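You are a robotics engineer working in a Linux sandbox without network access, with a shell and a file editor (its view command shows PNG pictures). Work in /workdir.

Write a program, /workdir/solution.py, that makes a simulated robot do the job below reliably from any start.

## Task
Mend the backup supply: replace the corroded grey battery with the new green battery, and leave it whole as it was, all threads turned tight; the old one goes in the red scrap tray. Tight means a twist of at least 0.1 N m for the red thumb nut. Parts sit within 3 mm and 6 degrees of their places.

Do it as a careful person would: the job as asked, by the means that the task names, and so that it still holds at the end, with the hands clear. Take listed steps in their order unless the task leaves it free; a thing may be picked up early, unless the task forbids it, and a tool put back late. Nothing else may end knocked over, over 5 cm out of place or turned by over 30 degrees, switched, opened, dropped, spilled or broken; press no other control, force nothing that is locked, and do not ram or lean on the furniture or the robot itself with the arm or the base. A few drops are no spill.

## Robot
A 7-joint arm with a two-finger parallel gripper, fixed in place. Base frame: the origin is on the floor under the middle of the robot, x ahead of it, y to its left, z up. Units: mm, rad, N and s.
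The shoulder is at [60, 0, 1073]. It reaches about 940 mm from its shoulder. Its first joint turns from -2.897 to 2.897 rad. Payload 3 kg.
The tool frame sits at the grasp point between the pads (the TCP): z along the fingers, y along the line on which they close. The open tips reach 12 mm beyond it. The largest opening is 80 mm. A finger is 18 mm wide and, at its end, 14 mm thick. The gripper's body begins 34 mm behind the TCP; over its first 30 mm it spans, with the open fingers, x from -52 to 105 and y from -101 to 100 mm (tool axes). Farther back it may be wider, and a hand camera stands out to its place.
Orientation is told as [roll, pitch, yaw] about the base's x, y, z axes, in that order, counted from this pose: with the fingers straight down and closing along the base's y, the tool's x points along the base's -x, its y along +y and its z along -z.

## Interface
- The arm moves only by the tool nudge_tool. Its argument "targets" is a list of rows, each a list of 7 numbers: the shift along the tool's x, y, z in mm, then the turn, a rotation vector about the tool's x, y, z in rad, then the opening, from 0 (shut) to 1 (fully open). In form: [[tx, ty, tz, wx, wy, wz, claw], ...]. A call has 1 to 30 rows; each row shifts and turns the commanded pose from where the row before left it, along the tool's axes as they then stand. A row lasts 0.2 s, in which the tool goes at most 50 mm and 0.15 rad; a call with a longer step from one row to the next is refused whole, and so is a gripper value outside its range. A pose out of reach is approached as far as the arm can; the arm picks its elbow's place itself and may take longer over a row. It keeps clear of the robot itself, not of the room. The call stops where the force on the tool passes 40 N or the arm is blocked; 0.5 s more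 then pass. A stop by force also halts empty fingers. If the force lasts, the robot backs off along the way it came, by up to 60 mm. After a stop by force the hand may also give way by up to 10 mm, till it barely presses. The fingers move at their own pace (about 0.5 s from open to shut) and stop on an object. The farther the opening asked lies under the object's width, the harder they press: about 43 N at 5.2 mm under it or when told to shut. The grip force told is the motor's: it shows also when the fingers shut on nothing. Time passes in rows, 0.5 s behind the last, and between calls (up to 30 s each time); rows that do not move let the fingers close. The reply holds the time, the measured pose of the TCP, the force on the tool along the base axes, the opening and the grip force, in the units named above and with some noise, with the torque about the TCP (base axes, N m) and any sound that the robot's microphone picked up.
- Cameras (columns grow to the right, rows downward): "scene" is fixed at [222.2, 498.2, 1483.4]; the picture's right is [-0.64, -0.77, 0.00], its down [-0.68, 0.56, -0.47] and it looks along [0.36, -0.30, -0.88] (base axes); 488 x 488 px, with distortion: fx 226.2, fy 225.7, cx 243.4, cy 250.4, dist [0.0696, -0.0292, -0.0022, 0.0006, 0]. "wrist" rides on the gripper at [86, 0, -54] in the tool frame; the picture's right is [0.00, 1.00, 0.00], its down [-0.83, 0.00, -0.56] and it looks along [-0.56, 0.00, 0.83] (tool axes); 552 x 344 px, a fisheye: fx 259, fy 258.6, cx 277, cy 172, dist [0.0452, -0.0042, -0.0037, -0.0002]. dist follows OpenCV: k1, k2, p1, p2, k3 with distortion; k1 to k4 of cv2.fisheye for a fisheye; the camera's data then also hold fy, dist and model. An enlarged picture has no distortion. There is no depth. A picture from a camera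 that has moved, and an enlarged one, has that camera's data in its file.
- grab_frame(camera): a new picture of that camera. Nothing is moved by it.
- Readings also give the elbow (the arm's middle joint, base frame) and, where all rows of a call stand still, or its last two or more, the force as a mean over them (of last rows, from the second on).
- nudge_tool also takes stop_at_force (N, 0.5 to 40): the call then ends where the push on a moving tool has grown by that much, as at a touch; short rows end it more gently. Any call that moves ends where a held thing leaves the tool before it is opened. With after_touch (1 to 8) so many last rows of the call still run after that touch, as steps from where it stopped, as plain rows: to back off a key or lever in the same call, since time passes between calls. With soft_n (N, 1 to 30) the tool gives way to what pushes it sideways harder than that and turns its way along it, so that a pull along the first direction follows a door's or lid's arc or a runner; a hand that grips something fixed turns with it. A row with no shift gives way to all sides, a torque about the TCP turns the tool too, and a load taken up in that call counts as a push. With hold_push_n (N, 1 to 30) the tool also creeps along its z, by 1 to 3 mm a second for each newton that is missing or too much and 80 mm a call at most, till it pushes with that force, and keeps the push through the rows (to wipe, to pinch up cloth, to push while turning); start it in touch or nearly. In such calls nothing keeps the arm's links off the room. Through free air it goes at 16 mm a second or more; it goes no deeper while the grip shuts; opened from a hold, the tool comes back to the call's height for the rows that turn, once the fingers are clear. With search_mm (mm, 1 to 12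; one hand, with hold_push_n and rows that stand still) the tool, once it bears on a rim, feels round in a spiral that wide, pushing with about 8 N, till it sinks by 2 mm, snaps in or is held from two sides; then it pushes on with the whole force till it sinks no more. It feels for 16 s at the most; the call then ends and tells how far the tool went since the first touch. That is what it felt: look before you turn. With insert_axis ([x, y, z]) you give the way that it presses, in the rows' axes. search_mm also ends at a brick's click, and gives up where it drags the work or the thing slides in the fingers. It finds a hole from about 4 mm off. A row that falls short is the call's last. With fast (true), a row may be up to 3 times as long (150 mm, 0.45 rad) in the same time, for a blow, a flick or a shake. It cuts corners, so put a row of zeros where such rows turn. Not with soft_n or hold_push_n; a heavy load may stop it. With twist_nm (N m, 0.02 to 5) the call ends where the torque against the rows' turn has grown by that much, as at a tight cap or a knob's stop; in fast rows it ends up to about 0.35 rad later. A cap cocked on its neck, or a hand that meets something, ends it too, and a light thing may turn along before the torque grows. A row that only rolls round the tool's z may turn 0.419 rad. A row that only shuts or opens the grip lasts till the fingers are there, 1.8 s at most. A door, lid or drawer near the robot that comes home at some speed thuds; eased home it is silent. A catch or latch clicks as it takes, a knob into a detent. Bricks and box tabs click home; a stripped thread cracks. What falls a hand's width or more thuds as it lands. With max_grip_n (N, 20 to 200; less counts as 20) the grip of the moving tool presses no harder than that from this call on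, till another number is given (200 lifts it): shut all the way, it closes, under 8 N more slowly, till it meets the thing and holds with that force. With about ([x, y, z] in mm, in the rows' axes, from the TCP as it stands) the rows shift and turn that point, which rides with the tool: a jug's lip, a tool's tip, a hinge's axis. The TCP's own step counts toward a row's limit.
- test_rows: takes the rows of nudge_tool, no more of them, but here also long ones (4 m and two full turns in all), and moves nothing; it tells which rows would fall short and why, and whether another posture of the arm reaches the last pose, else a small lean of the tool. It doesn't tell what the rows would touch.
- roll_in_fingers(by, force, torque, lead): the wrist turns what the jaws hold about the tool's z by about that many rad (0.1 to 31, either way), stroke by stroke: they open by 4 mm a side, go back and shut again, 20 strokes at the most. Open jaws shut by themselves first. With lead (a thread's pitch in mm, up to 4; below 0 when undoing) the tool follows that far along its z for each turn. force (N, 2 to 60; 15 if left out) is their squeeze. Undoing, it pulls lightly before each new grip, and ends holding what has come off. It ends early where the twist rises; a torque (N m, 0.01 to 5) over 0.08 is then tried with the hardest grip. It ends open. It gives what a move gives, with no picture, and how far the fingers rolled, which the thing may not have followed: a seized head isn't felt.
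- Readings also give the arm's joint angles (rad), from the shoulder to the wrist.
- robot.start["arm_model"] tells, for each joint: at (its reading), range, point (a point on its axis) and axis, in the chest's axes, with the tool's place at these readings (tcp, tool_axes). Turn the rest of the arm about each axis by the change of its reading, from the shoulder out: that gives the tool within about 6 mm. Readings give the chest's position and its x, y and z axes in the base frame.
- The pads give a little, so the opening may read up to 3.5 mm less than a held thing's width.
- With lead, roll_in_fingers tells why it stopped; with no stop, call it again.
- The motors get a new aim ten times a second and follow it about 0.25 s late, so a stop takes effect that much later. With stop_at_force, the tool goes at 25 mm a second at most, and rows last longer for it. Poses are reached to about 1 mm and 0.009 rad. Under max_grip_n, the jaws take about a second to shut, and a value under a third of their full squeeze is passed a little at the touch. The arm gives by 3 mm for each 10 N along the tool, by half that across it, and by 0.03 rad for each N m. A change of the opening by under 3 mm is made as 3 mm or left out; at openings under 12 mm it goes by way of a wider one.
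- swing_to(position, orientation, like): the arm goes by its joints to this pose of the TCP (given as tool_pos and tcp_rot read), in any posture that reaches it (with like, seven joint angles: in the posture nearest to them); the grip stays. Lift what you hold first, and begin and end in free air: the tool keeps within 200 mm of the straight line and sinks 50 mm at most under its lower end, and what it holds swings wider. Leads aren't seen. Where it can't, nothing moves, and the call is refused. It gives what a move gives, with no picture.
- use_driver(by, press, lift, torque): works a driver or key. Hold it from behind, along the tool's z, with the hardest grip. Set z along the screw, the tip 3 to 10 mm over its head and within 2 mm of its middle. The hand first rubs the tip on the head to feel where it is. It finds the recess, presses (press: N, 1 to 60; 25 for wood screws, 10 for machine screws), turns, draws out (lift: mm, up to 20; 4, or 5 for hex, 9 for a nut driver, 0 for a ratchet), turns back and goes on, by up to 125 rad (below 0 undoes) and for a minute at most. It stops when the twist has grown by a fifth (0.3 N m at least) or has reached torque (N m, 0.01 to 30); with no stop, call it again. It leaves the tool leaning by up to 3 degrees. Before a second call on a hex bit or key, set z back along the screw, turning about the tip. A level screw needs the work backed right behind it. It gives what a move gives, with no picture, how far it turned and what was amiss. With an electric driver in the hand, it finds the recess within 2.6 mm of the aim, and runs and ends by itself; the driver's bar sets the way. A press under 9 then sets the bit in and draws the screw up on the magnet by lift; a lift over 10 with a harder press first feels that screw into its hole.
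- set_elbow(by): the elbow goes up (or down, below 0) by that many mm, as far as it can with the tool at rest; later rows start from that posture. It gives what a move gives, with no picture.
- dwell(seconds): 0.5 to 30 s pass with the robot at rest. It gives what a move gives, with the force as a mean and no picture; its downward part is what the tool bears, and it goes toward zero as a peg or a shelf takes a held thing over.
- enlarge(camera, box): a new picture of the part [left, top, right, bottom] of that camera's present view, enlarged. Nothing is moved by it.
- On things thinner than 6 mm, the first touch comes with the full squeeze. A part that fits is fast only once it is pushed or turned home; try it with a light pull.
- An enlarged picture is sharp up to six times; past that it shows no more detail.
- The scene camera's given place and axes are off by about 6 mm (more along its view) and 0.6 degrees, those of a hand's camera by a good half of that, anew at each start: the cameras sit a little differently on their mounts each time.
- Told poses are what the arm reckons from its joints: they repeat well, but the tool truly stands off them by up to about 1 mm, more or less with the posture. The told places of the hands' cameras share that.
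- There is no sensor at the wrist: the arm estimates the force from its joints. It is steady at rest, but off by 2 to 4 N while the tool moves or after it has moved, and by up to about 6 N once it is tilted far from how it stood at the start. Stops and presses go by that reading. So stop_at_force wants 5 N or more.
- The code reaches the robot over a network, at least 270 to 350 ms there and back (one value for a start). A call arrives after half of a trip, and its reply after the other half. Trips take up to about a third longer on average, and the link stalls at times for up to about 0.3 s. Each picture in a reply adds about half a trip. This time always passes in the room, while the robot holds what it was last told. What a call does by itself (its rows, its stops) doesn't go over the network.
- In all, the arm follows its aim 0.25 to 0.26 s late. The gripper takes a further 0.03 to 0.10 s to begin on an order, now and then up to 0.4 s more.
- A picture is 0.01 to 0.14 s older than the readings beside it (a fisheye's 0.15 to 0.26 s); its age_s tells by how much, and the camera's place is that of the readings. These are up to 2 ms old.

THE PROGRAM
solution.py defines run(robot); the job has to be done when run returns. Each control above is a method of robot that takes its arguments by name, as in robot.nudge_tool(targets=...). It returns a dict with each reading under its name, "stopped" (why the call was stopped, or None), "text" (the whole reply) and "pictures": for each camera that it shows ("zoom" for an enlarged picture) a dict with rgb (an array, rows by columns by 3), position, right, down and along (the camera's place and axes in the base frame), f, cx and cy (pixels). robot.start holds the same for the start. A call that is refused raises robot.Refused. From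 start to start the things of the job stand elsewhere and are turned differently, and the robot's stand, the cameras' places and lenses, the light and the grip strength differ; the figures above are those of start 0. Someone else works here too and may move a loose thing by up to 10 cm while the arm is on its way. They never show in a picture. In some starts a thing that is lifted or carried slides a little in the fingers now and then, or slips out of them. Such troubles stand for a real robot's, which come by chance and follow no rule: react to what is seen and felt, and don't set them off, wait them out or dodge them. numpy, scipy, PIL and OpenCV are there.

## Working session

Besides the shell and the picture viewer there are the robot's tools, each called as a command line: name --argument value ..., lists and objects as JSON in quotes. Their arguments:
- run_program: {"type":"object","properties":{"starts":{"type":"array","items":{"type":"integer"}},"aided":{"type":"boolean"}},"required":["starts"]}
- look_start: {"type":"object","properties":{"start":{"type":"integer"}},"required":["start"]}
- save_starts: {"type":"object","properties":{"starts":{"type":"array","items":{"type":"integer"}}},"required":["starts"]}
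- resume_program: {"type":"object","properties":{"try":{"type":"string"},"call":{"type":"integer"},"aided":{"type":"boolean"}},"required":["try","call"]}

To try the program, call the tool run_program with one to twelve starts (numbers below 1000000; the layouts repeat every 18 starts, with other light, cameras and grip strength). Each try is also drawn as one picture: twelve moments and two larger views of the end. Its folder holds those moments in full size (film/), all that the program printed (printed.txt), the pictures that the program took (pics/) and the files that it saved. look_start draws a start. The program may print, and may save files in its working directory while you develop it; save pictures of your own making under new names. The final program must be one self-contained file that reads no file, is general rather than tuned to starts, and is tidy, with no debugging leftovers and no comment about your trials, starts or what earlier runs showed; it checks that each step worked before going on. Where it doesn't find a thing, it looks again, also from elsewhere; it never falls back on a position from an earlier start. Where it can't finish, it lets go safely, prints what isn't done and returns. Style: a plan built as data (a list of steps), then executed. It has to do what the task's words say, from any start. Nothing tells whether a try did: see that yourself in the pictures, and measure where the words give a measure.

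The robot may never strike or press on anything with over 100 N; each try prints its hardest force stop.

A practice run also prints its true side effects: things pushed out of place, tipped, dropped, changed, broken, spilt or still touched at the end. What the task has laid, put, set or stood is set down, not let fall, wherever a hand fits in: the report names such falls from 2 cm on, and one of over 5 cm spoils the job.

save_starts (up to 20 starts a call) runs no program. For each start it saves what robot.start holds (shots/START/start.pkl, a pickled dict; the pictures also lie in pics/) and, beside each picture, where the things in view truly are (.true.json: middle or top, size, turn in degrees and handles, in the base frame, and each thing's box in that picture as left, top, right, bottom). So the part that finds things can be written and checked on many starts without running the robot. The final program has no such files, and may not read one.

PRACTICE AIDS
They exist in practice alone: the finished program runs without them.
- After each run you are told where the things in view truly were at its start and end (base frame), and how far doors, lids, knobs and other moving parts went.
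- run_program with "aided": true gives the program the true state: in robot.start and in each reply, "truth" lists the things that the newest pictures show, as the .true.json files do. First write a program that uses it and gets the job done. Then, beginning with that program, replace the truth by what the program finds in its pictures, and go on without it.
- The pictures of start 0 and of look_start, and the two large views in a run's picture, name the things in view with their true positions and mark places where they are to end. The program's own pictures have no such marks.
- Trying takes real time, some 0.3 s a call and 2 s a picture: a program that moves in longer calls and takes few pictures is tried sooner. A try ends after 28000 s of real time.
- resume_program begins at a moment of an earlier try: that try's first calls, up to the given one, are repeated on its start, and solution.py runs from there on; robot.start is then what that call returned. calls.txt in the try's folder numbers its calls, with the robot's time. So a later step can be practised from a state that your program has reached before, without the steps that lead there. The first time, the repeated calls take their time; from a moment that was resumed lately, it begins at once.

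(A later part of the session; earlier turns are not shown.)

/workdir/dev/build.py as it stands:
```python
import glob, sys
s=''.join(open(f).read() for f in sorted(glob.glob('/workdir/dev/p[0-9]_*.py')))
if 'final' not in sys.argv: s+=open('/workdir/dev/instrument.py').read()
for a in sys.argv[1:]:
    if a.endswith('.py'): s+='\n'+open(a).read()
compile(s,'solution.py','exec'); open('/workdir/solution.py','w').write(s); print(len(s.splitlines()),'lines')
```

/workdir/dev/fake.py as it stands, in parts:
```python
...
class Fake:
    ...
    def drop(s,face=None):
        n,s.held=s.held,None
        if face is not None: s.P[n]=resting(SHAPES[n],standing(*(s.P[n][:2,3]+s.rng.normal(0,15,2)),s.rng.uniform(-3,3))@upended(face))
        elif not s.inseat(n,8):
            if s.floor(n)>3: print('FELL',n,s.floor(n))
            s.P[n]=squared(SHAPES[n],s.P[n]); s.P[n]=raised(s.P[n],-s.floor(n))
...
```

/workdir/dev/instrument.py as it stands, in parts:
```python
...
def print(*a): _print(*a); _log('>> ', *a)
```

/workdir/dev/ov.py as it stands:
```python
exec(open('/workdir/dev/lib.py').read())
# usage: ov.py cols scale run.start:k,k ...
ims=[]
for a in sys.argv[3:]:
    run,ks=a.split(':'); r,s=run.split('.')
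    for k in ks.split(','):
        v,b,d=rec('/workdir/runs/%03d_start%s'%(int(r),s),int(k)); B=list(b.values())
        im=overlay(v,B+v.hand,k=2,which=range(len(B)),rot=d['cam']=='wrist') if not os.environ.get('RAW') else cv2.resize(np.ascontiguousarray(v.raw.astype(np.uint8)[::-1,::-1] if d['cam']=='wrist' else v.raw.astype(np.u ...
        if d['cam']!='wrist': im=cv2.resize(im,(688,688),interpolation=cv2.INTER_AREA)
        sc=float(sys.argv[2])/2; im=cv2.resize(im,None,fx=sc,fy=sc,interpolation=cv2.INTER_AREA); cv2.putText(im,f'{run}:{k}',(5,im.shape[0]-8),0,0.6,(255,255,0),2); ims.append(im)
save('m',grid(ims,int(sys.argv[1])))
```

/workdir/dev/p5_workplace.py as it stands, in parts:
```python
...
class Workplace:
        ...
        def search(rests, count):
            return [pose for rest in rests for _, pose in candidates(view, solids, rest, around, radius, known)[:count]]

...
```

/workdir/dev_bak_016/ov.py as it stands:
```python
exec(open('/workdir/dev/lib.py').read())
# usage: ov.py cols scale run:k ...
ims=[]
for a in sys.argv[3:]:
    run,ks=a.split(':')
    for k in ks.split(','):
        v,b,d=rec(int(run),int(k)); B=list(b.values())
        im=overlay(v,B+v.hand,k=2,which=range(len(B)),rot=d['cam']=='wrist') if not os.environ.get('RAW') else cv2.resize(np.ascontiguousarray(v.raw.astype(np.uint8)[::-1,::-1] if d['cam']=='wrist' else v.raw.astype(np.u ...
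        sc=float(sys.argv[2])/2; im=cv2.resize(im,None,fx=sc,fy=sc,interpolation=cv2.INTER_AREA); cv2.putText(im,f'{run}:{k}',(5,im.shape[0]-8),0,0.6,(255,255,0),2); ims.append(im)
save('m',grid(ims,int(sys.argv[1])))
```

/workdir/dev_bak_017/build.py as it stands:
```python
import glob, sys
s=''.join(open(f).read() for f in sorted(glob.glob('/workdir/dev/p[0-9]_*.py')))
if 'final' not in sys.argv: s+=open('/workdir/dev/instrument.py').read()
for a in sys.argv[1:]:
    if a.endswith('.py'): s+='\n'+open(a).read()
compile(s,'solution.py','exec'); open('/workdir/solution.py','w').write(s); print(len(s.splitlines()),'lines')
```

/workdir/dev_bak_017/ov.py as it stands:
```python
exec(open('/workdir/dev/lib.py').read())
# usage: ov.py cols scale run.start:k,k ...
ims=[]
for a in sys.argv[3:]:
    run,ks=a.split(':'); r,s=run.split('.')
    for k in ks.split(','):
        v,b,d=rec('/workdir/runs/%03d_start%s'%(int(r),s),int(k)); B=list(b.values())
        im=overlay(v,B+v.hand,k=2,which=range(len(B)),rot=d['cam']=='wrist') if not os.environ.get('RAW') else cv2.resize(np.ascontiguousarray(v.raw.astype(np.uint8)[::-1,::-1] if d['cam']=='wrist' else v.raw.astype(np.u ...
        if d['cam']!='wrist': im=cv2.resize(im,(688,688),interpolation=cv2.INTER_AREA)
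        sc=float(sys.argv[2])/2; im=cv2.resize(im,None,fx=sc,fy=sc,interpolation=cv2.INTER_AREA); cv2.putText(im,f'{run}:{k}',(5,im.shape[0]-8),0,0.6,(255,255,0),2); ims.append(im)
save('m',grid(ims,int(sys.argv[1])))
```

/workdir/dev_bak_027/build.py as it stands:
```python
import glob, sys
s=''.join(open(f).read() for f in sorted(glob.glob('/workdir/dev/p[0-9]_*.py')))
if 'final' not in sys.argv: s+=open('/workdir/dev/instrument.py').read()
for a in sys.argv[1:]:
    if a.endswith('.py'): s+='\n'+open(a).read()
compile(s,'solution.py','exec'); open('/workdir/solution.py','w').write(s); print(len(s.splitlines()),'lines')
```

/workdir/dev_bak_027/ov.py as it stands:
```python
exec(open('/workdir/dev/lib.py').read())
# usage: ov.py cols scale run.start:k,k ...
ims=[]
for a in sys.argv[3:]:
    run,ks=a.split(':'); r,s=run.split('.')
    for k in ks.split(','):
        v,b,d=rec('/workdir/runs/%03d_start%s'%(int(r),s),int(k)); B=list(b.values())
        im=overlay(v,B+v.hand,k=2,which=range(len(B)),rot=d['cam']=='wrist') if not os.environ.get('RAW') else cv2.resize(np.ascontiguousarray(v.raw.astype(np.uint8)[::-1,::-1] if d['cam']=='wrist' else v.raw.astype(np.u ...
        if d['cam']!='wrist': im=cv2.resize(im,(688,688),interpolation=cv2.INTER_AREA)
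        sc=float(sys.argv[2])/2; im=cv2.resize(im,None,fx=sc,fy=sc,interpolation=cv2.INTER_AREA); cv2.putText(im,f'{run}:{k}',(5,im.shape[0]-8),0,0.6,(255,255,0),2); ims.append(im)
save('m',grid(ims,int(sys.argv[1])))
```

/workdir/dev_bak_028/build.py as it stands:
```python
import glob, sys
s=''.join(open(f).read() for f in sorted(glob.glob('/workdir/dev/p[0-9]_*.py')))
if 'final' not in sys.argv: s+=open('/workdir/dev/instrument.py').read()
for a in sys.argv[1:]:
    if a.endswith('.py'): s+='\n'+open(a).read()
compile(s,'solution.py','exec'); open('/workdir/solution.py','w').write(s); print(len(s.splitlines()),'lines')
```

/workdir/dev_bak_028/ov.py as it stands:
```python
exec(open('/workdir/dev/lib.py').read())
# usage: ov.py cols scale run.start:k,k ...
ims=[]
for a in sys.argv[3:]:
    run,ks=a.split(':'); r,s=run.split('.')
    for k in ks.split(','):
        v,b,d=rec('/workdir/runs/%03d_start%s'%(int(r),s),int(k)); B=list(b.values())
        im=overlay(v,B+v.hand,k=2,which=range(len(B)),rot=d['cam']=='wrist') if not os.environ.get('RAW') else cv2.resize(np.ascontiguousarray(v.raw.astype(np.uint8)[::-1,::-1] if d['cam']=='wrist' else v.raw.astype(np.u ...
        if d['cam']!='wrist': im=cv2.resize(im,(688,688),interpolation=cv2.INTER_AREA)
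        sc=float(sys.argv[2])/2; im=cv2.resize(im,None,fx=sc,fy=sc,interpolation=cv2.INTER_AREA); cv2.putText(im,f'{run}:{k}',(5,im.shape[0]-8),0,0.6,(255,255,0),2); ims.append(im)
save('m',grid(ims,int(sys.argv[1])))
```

```bash
cd /workdir && kill -- -$(cat /tmp/bash_jobs.1000/f1d685b7ca1b/pid); grep -n "^==\|^>>\|spot\|held\|grasp\|landed\|in seat" /tmp/fake5/log.txt | cut -c1-170 | sed -n '1,16p'; echo ...; grep -n "^==\|^>>\|spot\|held\|grasp\|landed\|in seat\|roll_" /tmp/fake5/log.txt | cut -c1-170 | awk '/turn the thumb/{f=1} f' | head -30
```

```text
1:== find the supply (call 0, t 0)
21:== find the new battery (call 10, t 10)
27:== find the scrap tray (call 13, t 13)
34:== undo the thumb nut and set it aside (call 15, t 15)
35:      grasp nut [0.0 0.0 15.0|0.0 0.0 -150.0] w18 posture [547.22  -0.     0.7   -1.47] (0.1s)
53:      held nut seen True sups 100 tool in part [-0.1 -0.0 15.1|-0.0 -0.0 -150.0] 
54:  #30 t30 nudge {'stop_at_force': 8.0, 'n': 25, 'sum': [-0.13, 0.14, 123.95, 0.0, -0.0, 0.0], 'o': 0} -> [700.0, 180.1, 772.9] [-0.0, -0.0, 2.618] FNone MNone w0.0 j35
57:>>  Tried to undo the thumb nut and set it aside, but the part has slipped out of the fingers.
124:      spot nut True [687.8 167.5 738.2|0.2 0.4 30.5] (15.1s)
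125:== undo the thumb nut and set it aside (call 35, t 35)
126:== lift off the cover (call 35, t 35)
127:      grasp cover [-3.0 0.0 62.0|0.0 0.0 180.0] w16 posture [540.2    0.     0.69  -0.86] (0.1s)
142:      held cover seen True sups 90 tool in part [-2.9 0.1 62.1|-0.0 0.1 -180.0] 
145:      landed -0.08 over
151:== pull out the link (call 52, t 52)
152:      grasp link [0.0 0.0 39.0|0.0 0.0 90.0] w18 posture [539.87   0.     0.64   0.78] (0.1s)
...
508:== turn the thumb nut on tight (call 199, t 199)
509:      grasp nut [0.0 0.0 15.0|0.0 0.0 0.0] w18 posture [574.54   0.     0.59   0.51] (0.1s)
574:      spot nut True [694.4 169.0 749.0|90.0 0.0 -80.4] (12.0s)
575:      grasp nut [0.0 7.1 9.8|0.0 72.0 90.0] w18 posture [521.13  -0.23   0.09   1.1 ] (0.6s)
640:      spot nut True [687.1 174.9 749.0|90.0 0.0 1.4] (13.1s)
641:      grasp nut [0.0 7.1 9.8|0.0 72.0 90.0] w18 posture [568.51   0.56   0.58  -1.06] (0.2s)
656:      held nut seen True sups 100 tool in part [-0.0 7.1 9.7|-0.0 72.0 90.0] 
659:      landed 0.40 over
665:      grasp nut [0.0 0.0 15.0|0.0 0.0 -150.0] w18 posture [616.41   0.     0.69  -1.88] (0.1s)
679:      held nut seen True sups 100 tool in part [0.0 0.1 15.0|-0.0 0.0 -150.0] 
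683:      held nut seen True sups 100 tool in part [0.1 0.1 14.9|-0.0 0.0 -150.0] 
687:      landed -9.92 over
689:  #239 t239 roll_ {'by': 31, 'lead': 1.0, 'force': 20} -> [582.8, 360.6, 837.7] [-0.001, 0.0, 2.863] FNone MNone w28.0 j357 [0.0, 0.0, -2.26]  {'fingers rolled': 18.0
690:  #240 t240 roll_ {'by': 15.0, 'lead': 1.0, 'force': 20} -> [582.8, 360.6, 835.7] [-0.001, 0.0, 2.863] FNone MNone w28.0 j357 [0.0, 0.0, -2.26]  {'fingers rolled': 15
691:  #241 t241 roll_ {'by': 12, 'lead': 1.0, 'force': 60, 'torque': 0.25} -> [582.8, 360.6, 834.9] [-0.001, 0.0, 2.863] FNone MNone w28.0 j357 [0.0, 0.0, -2.26] rose to 
692:  #242 t242 roll_ {'by': 2, 'lead': 1.0, 'force': 60, 'torque': 0.25} -> [582.8, 360.6, 834.9] [-0.001, 0.0, 2.863] FNone MNone w28.0 j357 [0.0, 0.0, -2.26] rose to t
697:      in seat [0.0 0.0 0.0|0.0 0.0 -0.0] sup 0
698:>>  Tried to turn the thumb nut on tight, but the check does not bear it out.
924:      spot nut False [582.7 360.6 835.1|0.0 -0.0 -46.0] (55.9s)
1150:      spot nut False [582.7 360.6 835.1|0.0 -0.0 -46.0] (63.5s)
1377:      spot nut False [582.7 360.6 835.1|0.0 -0.0 -46.0] (58.9s)
1604:      spot nut False [582.7 360.6 835.1|0.0 -0.0 -46.0] (54.6s)
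1688:      spot nut False [582.7 360.6 835.1|0.0 -0.0 -46.0] (17.5s)
1770:      spot nut False [582.7 360.6 835.1|0.0 -0.0 -46.0] (18.6s)
1816:      spot nut False [582.7 360.6 835.1|0.0 -0.0 -46.0] (9.1s)
1970:      spot nut False [582.7 360.6 835.1|0.0 -0.0 -46.0] (38.0s)
2016:      spot nut False [582.7 360.6 835.1|0.0 -0.0 -46.0] (9.8s)
2063:      spot nut False [582.7 360.6 835.1|0.0 -0.0 -46.0] (10.3s)
2110:      spot nut False [582.7 360.6 835.1|0.0 -0.0 -46.0] (10.6s)
2229:      spot nut False [582.7 360.6 835.1|0.0 -0.0 -46.0] (31.0s)
```

```bash
cd /workdir && python3 dev/build.py dev/drops.py
```

```text
1748 lines
```

run_program --starts '[45,46,49,50,52,53,54,55]' --aided true

```text
start 45: the program ran to its end; ended at 1283 s after 432 calls; force stops 0; side effects: none; picture: runs/031_start45/film.png
truly, at the start (base frame, mm): small backup supply middle [158.0, 471.0, 791.0], turned 6.0 degrees; new green battery middle [223.0, 693.0, 766.0], turned 24.0 degrees; battery cover middle [128.0, 467.0, 820.0], turned 6.0 degrees; red thumb nut middle [184.0, 474.0, 842.0], turned 6.0 degrees; red scrap tray top [380.0, 680.0, 744.0], turned -180.0 degrees; red scrap tray middle [380.0, 680.0, 752.0], turned 0.0 degrees
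truly, at the end (base frame, mm): small backup supply middle [158.0, 470.0, 791.0], turned 6.0 degrees; battery cover middle [128.0, 467.0, 820.0], turned 6.0 degrees; red thumb nut middle [185.0, 473.0, 842.0], turned -166.0 degrees; corroded grey battery middle [380.0, 681.0, 770.0], turned 60.0 degrees; red scrap tray top [380.0, 680.0, 744.0], turned 180.0 degrees; red scrap tray middle [380.0, 680.0, 752.0], turned 0.0 degrees
Tried to undo the thumb nut and set it aside, but the part has slipped out of the fingers.
Tried to undo the thumb nut and set it aside, but the part has slipped out of the fingers.
Tried to lift off the cover, but the part has slipped out of the fingers.
Tried to put the old battery in the scrap tray, but the part has slipped out of the fingers.
Tried to put the new battery in, but the part has slipped out of the fingers.
Tried to plug the link in, but the part has slipped out of the fingers.
Tried to put the cover on, but the part has slipped out of the fingers.
Tried to turn the thumb nut on tight, but the part has slipped out of the fingers.
Done: the new battery is in, the supply is closed, and the old battery is in the scrap tray.

start 46: the program ran to its end; ended at 1085 s after 336 calls; force stops 0; side effects: none; picture: runs/031_start46/film.png
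truly, at the start (base frame, mm): small backup supply middle [628.0, 329.0, 791.0], turned -37.0 degrees; new green battery middle [526.0, 552.0, 766.0], turned 100.0 degrees; battery cover middle [604.0, 347.0, 820.0], turned -37.0 degrees; red thumb nut middle [649.0, 312.0, 842.0], turned -37.0 degrees; red scrap tray top [856.0, 247.0, 744.0], turned 135.0 degrees
truly, at the end (base frame, mm): small backup supply middle [627.0, 328.0, 791.0], turned -38.0 degrees; battery cover middle [603.0, 347.0, 820.0], turned -38.0 degrees; red thumb nut middle [649.0, 312.0, 842.0], turned -39.0 degrees; corroded grey battery middle [847.0, 246.0, 770.0], turned 15.0 degrees; red scrap tray top [856.0, 247.0, 744.0], turned 135.0 degrees; red scrap tray middle [856.0, 247.0, 752.0], turned -45.0 degrees; leaflet middle [891.0, 549.0, 873.0], turned -49.0 degrees
Tried to put the new battery in, but the part has slipped out of the fingers.
Tried to plug the link in, but the part has slipped out of the fingers.
Tried to put the cover on, but the part has slipped out of the fingers.
Tried to turn the thumb nut on tight, but the part has slipped out of the fingers.
Done: the new battery is in, the supply is closed, and the old battery is in the scrap tray.

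start 49: the program ran to its end; ended at 1387 s after 375 calls; force stops 0; side effects: none; picture: runs/031_start49/film.png
truly, at the start (base frame, mm): small backup supply middle [514.0, 21.0, 791.0], turned -139.0 degrees; new green battery middle [712.0, 186.0, 766.0], turned -105.0 degrees; battery cover middle [537.0, 41.0, 820.0], turned -139.0 degrees; red thumb nut middle [494.0, 4.0, 842.0], turned -139.0 degrees; red scrap tray top [585.0, -242.0, 744.0], turned -93.0 degrees; red scrap tray middle [585.0, -242.0, 752.0], turned 87.0 degrees
truly, at the end (base frame, mm): small backup supply middle [514.0, 21.0, 791.0], turned -139.0 degrees; battery cover middle [537.0, 41.0, 820.0], turned -139.0 degrees; red thumb nut middle [493.0, 4.0, 842.0], turned -123.0 degrees; corroded grey battery middle [585.0, -242.0, 770.0], turned 162.0 degrees; red scrap tray top [585.0, -242.0, 744.0], turned -93.0 degrees; red scrap tray middle [585.0, -242.0, 752.0], turned 87.0 degrees; blue key switch middle [580.0, 345.0, 752.0], turned -90.0 degrees; green play keycap middle [645.0, 345.0, 745.0], turned -90.0 degrees; red key switch middle [580.0, 390.0, 752.0], turned -90.0 degrees
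Tried to lift off the cover, but the part has slipped out of the fingers.
Tried to pull out the link, but the part has slipped out of the fingers.
Tried to put the old battery in the scrap tray, but the part has slipped out of the fingers.
Tried to put the new battery in, but the part has slipped out of the fingers.
Tried to plug the link in, but the part has slipped out of the fingers.
Tried to put the cover on, but the part has slipped out of the fingers.
Tried to put the cover on, but the fingers missed the cover.
Tried to put the cover on, but the part has slipped out of the fingers.
Done: the new battery is in, the supply is closed, and the old battery is in the scrap tray.

start 50: the program ran to its end; ended at 1369 s after 433 calls; force stops 0; side effects: none; picture: runs/031_start50/film.png
truly, at the start (base frame, mm): small backup supply middle [510.0, -105.0, 791.0], turned -133.0 degrees; new green battery middle [661.0, 144.0, 766.0], turned 107.0 degrees; battery cover middle [530.0, -84.0, 820.0], turned -133.0 degrees; red thumb nut middle [491.0, -125.0, 842.0], turned -133.0 degrees; red scrap tray top [680.0, -380.0, 744.0], turned 90.0 degrees
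truly, at the end (base frame, mm): small backup supply middle [509.0, -106.0, 791.0], turned -133.0 degrees; battery cover middle [530.0, -84.0, 820.0], turned -133.0 degrees; red thumb nut middle [491.0, -125.0, 842.0], turned -21.0 degrees; corroded grey battery middle [680.0, -381.0, 770.0], turned -165.0 degrees; red scrap tray top [680.0, -380.0, 744.0], turned 90.0 degrees; red scrap tray middle [680.0, -380.0, 752.0], turned -90.0 degrees
Tried to undo the thumb nut and set it aside, but the part has slipped out of the fingers.
Tried to lift off the cover, but the part has slipped out of the fingers.
Tried to pull out the link, but the part has slipped out of the fingers.
Tried to put the old battery in the scrap tray, but the part has slipped out of the fingers.
Tried to put the new battery in, but the part has slipped out of the fingers.
Tried to plug the link in, but the part has slipped out of the fingers.
Tried to put the cover on, but the part has slipped out of the fingers.
Tried to turn the thumb nut on tight, but the part has slipped out of the fingers.
Tried to turn the thumb nut on tight, but the part has slipped out of the fingers.
Done: the new battery is in, the supply is closed, and the old battery is in the scrap tray.

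start 52: the program ran to its end; ended at 982 s after 303 calls; force stops 0; side effects: none; picture: runs/031_start52/film.png
truly, at the start (base frame, mm): small backup supply middle [616.0, 493.0, 791.0], turned -23.0 degrees; new green battery middle [505.0, 661.0, 766.0], turned 30.0 degrees; battery cover middle [589.0, 505.0, 820.0], turned -23.0 degrees; red thumb nut middle [641.0, 482.0, 842.0], turned -23.0 degrees; red scrap tray top [820.0, 354.0, 744.0], turned 135.0 degrees
truly, at the end (base frame, mm): small backup supply middle [615.0, 493.0, 791.0], turned -23.0 degrees; battery cover middle [588.0, 505.0, 820.0], turned -23.0 degrees; red thumb nut middle [640.0, 482.0, 842.0], turned -30.0 degrees; corroded grey battery middle [821.0, 353.0, 770.0], turned 15.0 degrees; red scrap tray top [820.0, 354.0, 744.0], turned 135.0 degrees; red scrap tray middle [820.0, 354.0, 752.0], turned -45.0 degrees; leaflet middle [908.0, 606.0, 873.0], turned -42.0 degrees
Tried to undo the thumb nut and set it aside, but the part has slipped out of the fingers.
Tried to lift off the cover, but the part has slipped out of the fingers.
Tried to put the old battery in the scrap tray, but the part has slipped out of the fingers.
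Tried to put the new battery in, but the part has slipped out of the fingers.
Tried to plug the link in, but the part has slipped out of the fingers.
Done: the new battery is in, the supply is closed, and the old battery is in the scrap tray.

start 53: the program ran to its end; ended at 1603 s after 376 calls; force stops 1, the hardest at 40 N; side effects: wups link on the floor; picture: runs/031_start53/film.png
truly, at the start (base frame, mm): small backup supply middle [503.0, 35.0, 791.0], turned -81.0 degrees; new green battery middle [702.0, 202.0, 766.0], turned 161.0 degrees; battery cover middle [498.0, 64.0, 820.0], turned -81.0 degrees; red thumb nut middle [507.0, 8.0, 842.0], turned -81.0 degrees; red scrap tray top [625.0, -213.0, 744.0], turned 127.0 degrees; blue key switch middle [580.0, 395.0, 752.0], turned -90.0 degrees; red key switch middle [580.0, 440.0, 752.0], turned -90.0 degrees; yellow key switch middle [580.0, 485.0, 752.0], turned -90.0 degrees; green play keycap middle [645.0, 395.0, 745.0], turned -90.0 degrees; brown key switch middle [580.0, 530.0, 752.0], turned -90.0 degrees; grey skip keycap middle [645.0, 440.0, 745.0], turned -90.0 degrees; white back keycap middle [645.0, 485.0, 745.0], turned -90.0 degrees; plain silver knob middle [705.0, 395.0, 748.0], turned -90.0 degrees; orange pause keycap middle [645.0, 530.0, 745.0], turned -90.0 degrees; gold thumb nut middle [705.0, 440.0, 747.0], turned -90.0 degrees; plain silver knob middle [705.0, 485.0, 748.0], turned -90.0 degrees
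truly, at the end (base frame, mm): small backup supply middle [502.0, 35.0, 791.0], turned -81.0 degrees; new green battery middle [702.0, 202.0, 766.0], turned 161.0 degrees; battery cover middle [507.0, 354.0, 772.0], turned -66.0 degrees; corroded grey battery middle [496.0, 74.0, 786.0], turned -81.0 degrees; red scrap tray top [625.0, -213.0, 744.0], turned 127.0 degrees
Tried to undo the thumb nut and set it aside, but the part has slipped out of the fingers.
Tried to lift off the cover, but the part has slipped out of the fingers.
Tried to pull out the link, but the part has slipped out of the fingers.
Tried to pull out the link, but the link is not found.
Tried to pull out the link, but the link is not found.
Tried to pull out the link, but the link is not found.
Tried to pull out the link, but the link is not found.
Tried to pull out the link, but the arm cannot get there.
Not done: pull out the link; put the old battery in the scrap tray; put the new battery in; plug the link in; put the cover on; turn the thumb nut on tight; make sure of the old battery in the tray; take the hand clear.

start 54: the program ran to its end; ended at 1240 s after 357 calls; force stops 0; side effects: none; picture: runs/031_start54/film.png
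truly, at the start (base frame, mm): small backup supply middle [617.0, 304.0, 791.0], turned -85.0 degrees; new green battery middle [463.0, 614.0, 766.0], turned -69.0 degrees; battery cover middle [615.0, 334.0, 820.0], turned -85.0 degrees; red thumb nut middle [619.0, 277.0, 842.0], turned -85.0 degrees; red scrap tray top [891.0, 212.0, 744.0], turned 135.0 degrees
truly, at the end (base frame, mm): small backup supply middle [616.0, 304.0, 791.0], turned -85.0 degrees; battery cover middle [614.0, 334.0, 820.0], turned -85.0 degrees; red thumb nut middle [618.0, 277.0, 842.0], turned -5.0 degrees; corroded grey battery middle [874.0, 208.0, 770.0], turned 15.0 degrees; red scrap tray top [891.0, 212.0, 744.0], turned 135.0 degrees; red scrap tray middle [891.0, 212.0, 752.0], turned -45.0 degrees; leaflet middle [961.0, 441.0, 873.0], turned -42.0 degrees
Tried to undo the thumb nut and set it aside, but the part has slipped out of the fingers.
Tried to lift off the cover, but the part has slipped out of the fingers.
Tried to pull out the link, but the part has slipped out of the fingers.
Tried to put the old battery in the scrap tray, but the part has slipped out of the fingers.
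Tried to put the cover on, but the part has slipped out of the fingers.
Tried to turn the thumb nut on tight, but the part has slipped out of the fingers.
Done: the new battery is in, the supply is closed, and the old battery is in the scrap tray.

start 55: the program ran to its end; ended at 1358 s after 400 calls; force stops 0; side effects: none; picture: runs/031_start55/film.png
truly, at the start (base frame, mm): small backup supply middle [274.0, 480.0, 791.0], turned -40.0 degrees; new green battery middle [274.0, 804.0, 766.0], turned 163.0 degrees; battery cover middle [251.0, 500.0, 820.0], turned -40.0 degrees; red thumb nut middle [295.0, 463.0, 842.0], turned -40.0 degrees; red scrap tray top [643.0, 460.0, 744.0], turned 135.0 degrees; red scrap tray middle [643.0, 460.0, 752.0], turned -45.0 degrees
truly, at the end (base frame, mm): small backup supply middle [273.0, 479.0, 791.0], turned -40.0 degrees; battery cover middle [250.0, 498.0, 820.0], turned -40.0 degrees; red thumb nut middle [294.0, 462.0, 842.0], turned 14.0 degrees; corroded grey battery middle [645.0, 461.0, 770.0], turned -44.0 degrees; red scrap tray top [644.0, 460.0, 744.0], turned 135.0 degrees; red scrap tray middle [644.0, 460.0, 752.0], turned -45.0 degrees
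Tried to undo the thumb nut and set it aside, but the part has slipped out of the fingers.
Tried to pull out the link, but the part has slipped out of the fingers.
Tried to put the old battery in the scrap tray, but the part has slipped out of the fingers.
Tried to plug the link in, but the part has slipped out of the fingers.
Tried to put the cover on, but the part has slipped out of the fingers.
Done: the new battery is in, the supply is closed, and the old battery is in the scrap tray.
```

```bash
cd /workdir && python3 dev/ev.py 31 53 14 110 | cut -c1-185 | head -50; grep -n "stopped in.*40 N\|passed" runs/031_start53/log.txt | cut -c1-330
```

```text
   #15 p5 supply 4.0 q 0.86 [503.2 34.2 740.1|-0.1 -0.1 -81.4] err 0.3 -0.7 0.6 yaw -0.4 tilt 0
    mount [1.9 2.0 -6.7|-0.2 -0.0 -0.1] supply [503.1 34.3 740.0|0.0 0.0 -81.5] err 0.1 -0.7 0.5 yaw -0.5 tilt 0
== find the new battery (call 15, t 29.9)
   #20 p6 new battery 12.0 q 0.84 [703.4 200.9 739.8|-0.0 -0.0 160.4] err 1.5 -1.1 0.1 yaw -0.6 tilt 0
== find the scrap tray (call 20, t 42.0)
   #23 p7 tray 12.0 q 0.88 [625.4 -214.1 740.0|0.0 0.0 -53.7] err 0.4 -1.1 0.3 yaw -0.7 tilt 0
== undo the thumb nut and set it aside (call 23, t 48.8)
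    grasp nut [0.0 0.0 15.0|0.0 0.0 -150.0] w18 posture [359.62   0.     0.42  -1.44] (0.1s)
   #27 p8 supply 4.0 q 0.97 [503.6 34.3 740.0|-0.0 -0.0 -81.5] err 0.6 -0.7 0.5 yaw -0.5 tilt 0
   #29 p9 supply 4.0 q 0.98 [503.3 34.4 740.1|-0.0 -0.0 -81.5] err 0.3 -0.6 0.6 yaw -0.5 tilt 0
    parking nut [680.0 60.0 740.0|0.0 0.0 -30.0] room 100 (1.8s)
>>  DROP nut at [672.5 57.8 872.0|-0.0 -0.0 -29.2] in supply [1.9 170.8 131.9|-0.0 0.0 52.3]
   #41 nudge {n: 9 o: 31} -> [679.7 60.6 886.9] [0.0 -0.002 -3.14] F[-0.9 1.5 2.7] w30.8  {heard: thud}
>>  Tried to undo the thumb nut and set it aside, but the part has slipped out of the fingers.
   #46 p10 nut 12.0 q 0.83 [626.8 52.0 749.0|90.0 -0.0 118.8] err 0.4 -0.4 -0.0 yaw 89.8 tilt 90
    spot nut True [626.8 51.9 749.0|-1.9 90.0 26.9] (11.8s)
== undo the thumb nut and set it aside (call 46, t 258.1)
    grasp nut [-6.1 -0.0 11.9|0.0 -54.0 -0.0] w18 posture [629.68  -0.2    1.35   0.55] (0.6s)
   #49 p11 nut 12.0 q 0.92 [630.7 62.3 746.0|30.5 89.7 -32.6] err 1.1 -0.4 -3.0 yaw -61.6 tilt 90
    spot nut True [637.9 49.1 745.3|-136.8 89.3 -16.1] (12.1s)
    grasp nut [-8.2 -3.7 7.5|90.0 -0.0 -66.0] w15 posture [582.13  -0.19   1.02   0.52] (0.6s)
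   #52 p12 nut 4.0 q 1.00 [637.9 49.1 749.0|115.1 90.0 -124.8] err 1.2 -0.5 -0.0 yaw -153.8 tilt 90
   #54 p13 nut 4.0 q 0.96 [637.5 49.3 749.0|-172.6 90.0 -53.3] err 0.9 -0.2 -0.0 yaw -82.3 tilt 90
    parking nut [683.8 13.5 749.0|-120.0 90.0 0.0] room 100 (12.4s)
    #60 p14 held nut seen True sups 76/79/79/96 tool in part [-9.3 -3.6 8.4|89.3 -0.0 -65.7] err 1.1 -0.1 -0.8 yaw 69.6 tilt 89
   #64 nudge {saf: 6.0 n: 12 o: 0} -> [683.6 22.7 758.0] [-0.012 0.424 0.527] F[1.8 1.8 3.8] w14.5 TOUCH
    landed -0.31 over
   #68 p15 nut 4.0 q 1.00 [688.1 15.4 749.0|-81.1 90.0 39.3] err 1.3 -1.1 -0.0 yaw 9.3 tilt 90
== lift off the cover (call 68, t 337.8)
    grasp cover [-3.0 0.0 62.0|0.0 0.0 180.0] w16 posture [356.02  -0.     0.42  -0.78] (0.1s)
   #71 p16 supply 4.0 q 1.00 [503.1 34.7 739.8|0.0 -0.0 -81.5] err 1.1 -0.3 0.3 yaw -0.5 tilt 0
   #73 p17 supply 4.0 q 0.97 [503.1 34.5 740.2|0.0 -0.0 -81.5] err 1.1 -0.5 0.7 yaw -0.5 tilt 0
   #75 nudge {n: 1 o: 0} -> [497.7 67.0 850.4] [-0.003 0.005 1.719] F[2.1 0.7 4.5] w15.6 stopped in row 1: the force on the tool passed its limit at 40 N (the readings are f
    parking cover [420.0 380.0 740.0|0.0 0.0 -90.0] room 140 (0.2s)
>>  DROP cover at [421.1 375.4 872.0|0.0 0.0 -89.9] in supply [-349.2 -30.6 131.8|0.0 0.0 -8.4]
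   #78 nudge {n: 15 o: 30} -> [419.7 382.5 935.1] [0.003 0.004 1.578] F[3.3 -0.2 -1.2] w29.8  {heard: thud stops so far: 1 the hardest at 40 N}
>>  Tried to lift off the cover, but the part has slipped out of the fingers.
   #85 p18 cover 12.0 q 0.75 [506.2 351.4 740.0|-0.0 -0.0 -64.9] err 1.2 -1.6 0.5 yaw 0.1 tilt 0
== lift off the cover (call 85, t 369.6)
== pull out the link (call 85, t 369.6)
    grasp link [0.0 0.0 39.0|0.0 0.0 90.0] w18 posture [359.31  -0.     0.36   0.88] (0.1s)
   #89 p19 supply 4.0 q 0.88 [502.8 34.3 740.0|0.0 -0.0 -81.5] err 0.8 -0.7 0.5 yaw -0.5 tilt 0
   #91 p20 supply 4.0 q 0.94 [502.9 34.5 740.1|0.0 -0.0 -81.5] err 0.9 -0.5 0.6 yaw -0.5 tilt 0
   #94 nudge {n: 12 o: 0} -> [492.1 105.8 843.6] [-0.005 -0.002 0.153] F[2.2 1.7 1.7] w17.3  {heard: pop stops so far: 1 the hardest at 40 N}
    parking link [400.0 500.0 740.0|0.0 0.0 -60.0] room 103 (5.1s)
>>  DROP link at [417.4 425.6 872.1|-0.0 -0.1 -64.0] in supply [-399.3 -26.7 132.3|-0.0 -0.0 17.5]
>>  Tried to pull out the link, but the part has slipped out of the fingers.
   #103 p21 link 12.0 q 0.18 [633.0 519.6 800.4|-139.0 -2.6 117.4] err 958.7 28.1 776.0 yaw 137.4 tilt 90
    spot link False [409.0 471.2 740.0|-0.0 0.0 -62.0] (9.2s)
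   #107 p22 link 4.0 q 0.00 [409.0 471.2 740.0|-0.0 0.0 -62.0] 
253:  #75 t352.1 nudge {'n': 1, 'sum': [-0.0, 0.0, 0.0, -0.0, 0.0, -0.0], 'o': 0} -> [497.7, 67.0, 850.4] [-0.003, 0.005, 1.719] F[2.1, 0.7, 4.5] M[-0.28, 0.29, -0.05] w15.6 j357 [0.12, -0.05, -1.53] stopped in row 1: the force on the tool passed its limit at 40 N (the readings are from after the stop); the commanded pose is now
```

```bash
cd /workdir && python3 dev/ev.py 31 49 | awk '/== put the cover on/{f=1} /== turn the thumb/{f=0} f' | cut -c1-180 | head -60
```

```text
== put the cover on (call 254, t 746.8)
    grasp cover [-3.0 0.0 62.0|0.0 0.0 180.0] w16 posture [388.45   0.     0.33  -0.09] (0.1s)
   #258 p55 cover 4.0 q 0.93 [420.8 300.3 740.1|-0.0 0.0 -89.8] err 0.8 0.3 0.6 yaw -0.8 tilt 0
   #260 p56 cover 4.0 q 0.91 [420.7 300.4 740.2|-0.0 -0.0 -89.9] err 0.7 0.4 0.7 yaw -0.9 tilt 0
>>  DROP cover at [497.2 30.3 872.1|-0.0 0.0 -136.6] in supply [7.2 -17.4 132.3|0.0 -0.0 3.2]
>>  Tried to put the cover on, but the part has slipped out of the fingers.
   #269 p57 cover 8.563949706058605 q 0.61 [320.1 227.6 864.1|-131.8 0.3 -94.9] err 19.3 -6.3 51.4 yaw 43.1 tilt 90
    spot cover False [503.8 12.3 787.8|0.0 0.0 -139.5] (37.3s)
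   #272 p58 cover 8.563949706058605 q 0.58 [337.7 222.8 791.1|90.0 0.0 -138.4] err -8.9 15.1 0.1 yaw -0.4 tilt 90
    spot cover False [503.8 12.3 787.8|0.0 0.0 -139.5] (32.1s)
   #276 p59 cover 8.563949706058605 q 0.46 [491.6 92.9 839.0|-90.0 -0.0 -139.8] err 187.6 -163.9 48.0 yaw -1.8 tilt 90
    spot cover False [503.8 12.3 787.8|0.0 0.0 -139.5] (38.6s)
   #279 p60 cover 12.0 q 0.43 [342.7 218.4 794.2|-91.5 -0.3 41.4] err -3.8 10.8 2.4 yaw 179.4 tilt 90
    spot cover False [503.8 12.3 787.8|0.0 0.0 -139.5] (37.2s)
   #283 p62 cover 12.0 q 0.88 [304.1 256.1 791.0|-90.0 -0.0 -138.2] err 0.8 -0.2 -0.0 yaw -0.2 tilt 90
    spot cover True [304.1 256.1 791.0|-90.0 -0.0 -138.2] (5.0s)
== put the cover on (call 283, t 937.7)
    grasp cover [-8.0 -2.2 62.7|22.9 -18.0 90.0] w51 posture [366.42   1.35   1.3    0.76] (0.4s)
   #288 p63 cover 4.0 q 0.64 [302.9 255.7 791.0|-90.0 0.0 -138.0] err -0.4 -0.4 -0.0 yaw -0.0 tilt 90
    spot cover True [302.9 255.7 791.0|-90.0 0.0 -138.0] (15.4s)
   #290 p64 cover 12.0 q 0.52 [334.9 220.4 790.7|90.0 -0.0 -138.2] err -11.7 12.6 -0.2 yaw -0.2 tilt 90
    spot cover True [303.6 255.7 790.7|-90.1 -0.0 -138.2] (17.2s)
>>  Tried to put the cover on, but the fingers missed the cover.
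   #297 p65 cover 8.563949706058605 q 0.66 [307.0 293.6 791.1|-90.0 0.0 -127.5] err 0.8 0.8 0.1 yaw -0.5 tilt 90
    spot cover True [307.0 293.6 791.1|-90.0 0.0 -127.6] (13.9s)
== put the cover on (call 297, t 1015.4)
    grasp cover [-8.0 -2.2 62.7|-15.5 -18.0 90.0] w51 posture [506.32   0.69   1.56   1.13] (0.2s)
   #301 p66 cover 4.0 q 0.56 [306.2 291.9 791.1|-90.0 -0.0 -127.6] err -0.1 -0.9 0.1 yaw -0.6 tilt 90
    spot cover True [306.2 291.9 791.1|-90.0 -0.0 -127.6] (12.6s)
   #303 p67 cover 4.0 q 0.54 [307.0 292.0 791.4|-90.0 -0.0 -127.8] err 0.7 -1.0 0.4 yaw -0.8 tilt 90
    spot cover True [307.0 292.0 791.4|-90.0 -0.0 -127.8] (15.0s)
    parking cover [420.0 520.0 740.0|0.0 0.0 -90.0] room 143 (0.5s)
    #312 p68 held cover seen False sups 11/32/33/35/30/24 tool in part [-7.8 -1.9 62.2|-15.5 -18.4 90.1] err -0.8 4.4 5.8 yaw 0.1 tilt 5
   #313 nudge {saf: 8.0 n: 25 o: 0} -> [417.9 527.3 900.6] [-0.277 -0.318 0.007] F[1.0 1.3 0.0] w4.6 stopped in row 7: the held thing left the tool; the commanded pose is no
>>  Tried to put the cover on, but the part has slipped out of the fingers.
   #316 p69 cover 8.563949706058605 q 0.94 [417.8 505.6 739.9|-0.0 0.0 -92.3] err -0.2 -0.4 0.4 yaw -0.3 tilt 0
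== put the cover on (call 316, t 1104.0)
    grasp cover [-3.0 0.0 62.0|0.0 0.0 180.0] w16 posture [537.83   0.     0.59   0.21] (0.1s)
   #320 p70 cover 4.0 q 0.87 [419.1 506.0 740.2|-0.0 0.0 -92.3] err 1.1 -0.0 0.7 yaw -0.3 tilt 0
   #322 p71 cover 4.0 q 0.84 [419.0 505.9 740.3|-0.0 -0.0 -92.3] err 1.0 -0.1 0.8 yaw -0.3 tilt 0
    #329 p72 held cover seen True sups 84/85/85/86 tool in part [-2.4 0.1 61.7|-0.0 -0.2 -179.7] err 0.5 -0.6 0.3 yaw -0.9 tilt 0
   #329 p72 supply 4.0 q 1.00 [514.2 21.4 740.0|0.0 0.0 -139.6] err 0.2 0.4 0.5 yaw -0.6 tilt 0
   #336 nudge {saf: 7.0 n: 17 o: 0} -> [539.7 42.6 849.9] [0.002 -0.005 0.71] F[-1.3 -0.4 -1.4] w15.7 TOUCH
    landed 0.24 over
   #339 p73 supply 4.0 q 0.98 [514.7 21.5 740.0|-0.0 -0.0 -139.8] err 0.7 0.5 0.5 yaw -0.8 tilt 0
    in seat [0.1 0.1 0.1|0.2 -0.1 0.1] sup 98
```

```bash
cd /workdir && python3 - <<'EOF'
import re,glob,numpy as np,collections
# scatter of drops, and the likeness factor of good matches
S=collections.defaultdict(list); F=collections.defaultdict(list)
for f in sorted(glob.glob('runs/0[23][189]_start*/log.txt')):
    L=open(f).read().splitlines(); drop=None
    for l in L:
        m=re.search(r'DROP (.*) at \[(\S+) (\S+) (\S+)\|',l)
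        if m: drop=(m[1],np.array([float(m[2]),float(m[3])]))
        m=re.search(r'match (.*) reach \S+ q (\S+) sups (\S+) \[(\S+) (\S+) (\S+)\|.*err (\S+) (\S+) (\S+) yaw \S+ tilt (\d+)',l)
        if m:
            e=np.linalg.norm([float(m[k]) for k in (7,8,9)])
            if e<3:
                sup=max(map(int,m[3].split('/')))/100; F[m[1],int(m[10])>45].append((float(m[2]),sup))
                if drop and drop[0]==m[1]: S[m[1]].append((round(np.linalg.norm(np.array([float(m[4]),float(m[5])])-drop[1])),int(m[10])>45)); drop=None
for k,v in S.items(): print(k,sorted(d for d,_ in v),'tipped',sum(t for _,t in v))
for k,v in sorted(F.items()):
    v=np.array(v); print(k,len(v),'q',np.percentile(v[:,0],[10,25,50]).round(2),'sup',np.percentile(v[:,1],[10,25,50]).round(2),'ratio',np.percentile(v[:,0]/v[:,1].clip(.01),[10,25,50]).round(2))
EOF
python3 dev/ov.py 2 1.5 31.49:57,58,64,67
```

```text
nut [1, 3, 4, 5, 10, 11, 11, 15, 16, 21, 22, 22, 24, 25, 29, 35, 37, 38, 38, 44, 44, 47, 52, 54, 59, 69, 126, 177] tipped 7
link [1, 1, 2, 2, 7, 12, 13, 20, 21, 25, 31, 31, 36, 39, 40, 41, 44, 53, 64, 85, 104, 107, 107, 116, 135, 141, 143, 145, 151, 153, 172, 177, 212] tipped 23
old battery [1, 1, 1, 2, 2, 8, 23, 32, 43, 44, 50, 60, 61, 65, 79, 90, 434] tipped 7
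cover [0, 1, 1, 1, 3, 7, 11, 21, 22, 23, 26, 28, 29, 32, 37, 39, 41, 42, 48, 48, 51, 58, 88, 124, 125, 214, 278, 297] tipped 2
new battery [1, 1, 2, 2, 3, 3, 12, 16, 16, 17, 23, 27, 47, 58, 141] tipped 4
('cover', False) 300 q [0.72 0.75 0.79] sup [0.72 0.76 0.79] ratio [0.9  0.92 1.  ]
('cover', True) 156 q [0.5  0.54 0.56] sup [0.51 0.54 0.58] ratio [0.95 0.98 0.99]
('link', False) 104 q [0.82 0.9  0.95] sup [0.86 0.92 0.96] ratio [0.92 1.   1.  ]
('link', True) 886 q [0.64 0.66 0.68] sup [0.64 0.66 0.7 ] ratio [0.96 0.99 1.  ]
('new battery', False) 199 q [0.5  0.78 0.87] sup [0.55 0.79 0.87] ratio [0.91 1.   1.  ]
('new battery', True) 82 q [0.74 0.75 0.79] sup [0.75 0.77 0.79] ratio [0.92 0.99 1.  ]
('nut', False) 331 q [0.74 0.88 0.98] sup [0.8 0.9 1. ] ratio [0.91 0.96 1.  ]
('nut', True) 457 q [0.5  0.58 0.69] sup [0.55 0.62 0.75] ratio [0.86 0.91 0.96]
('old battery', False) 468 q [0.51 0.53 0.67] sup [0.71 0.79 0.83] ratio [0.59 0.71 0.87]
('old battery', True) 468 q [0.56 0.59 0.67] sup [0.65 0.69 0.73] ratio [0.76 0.81 0.89]
('supply', False) 473 q [0.82 0.88 0.95] sup [0.82 0.88 0.95] ratio [1. 1. 1.]
('tray', False) 345 q [0.64 0.67 0.76] sup [0.65 0.68 0.76] ratio [0.98 1.   1.  ]
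```

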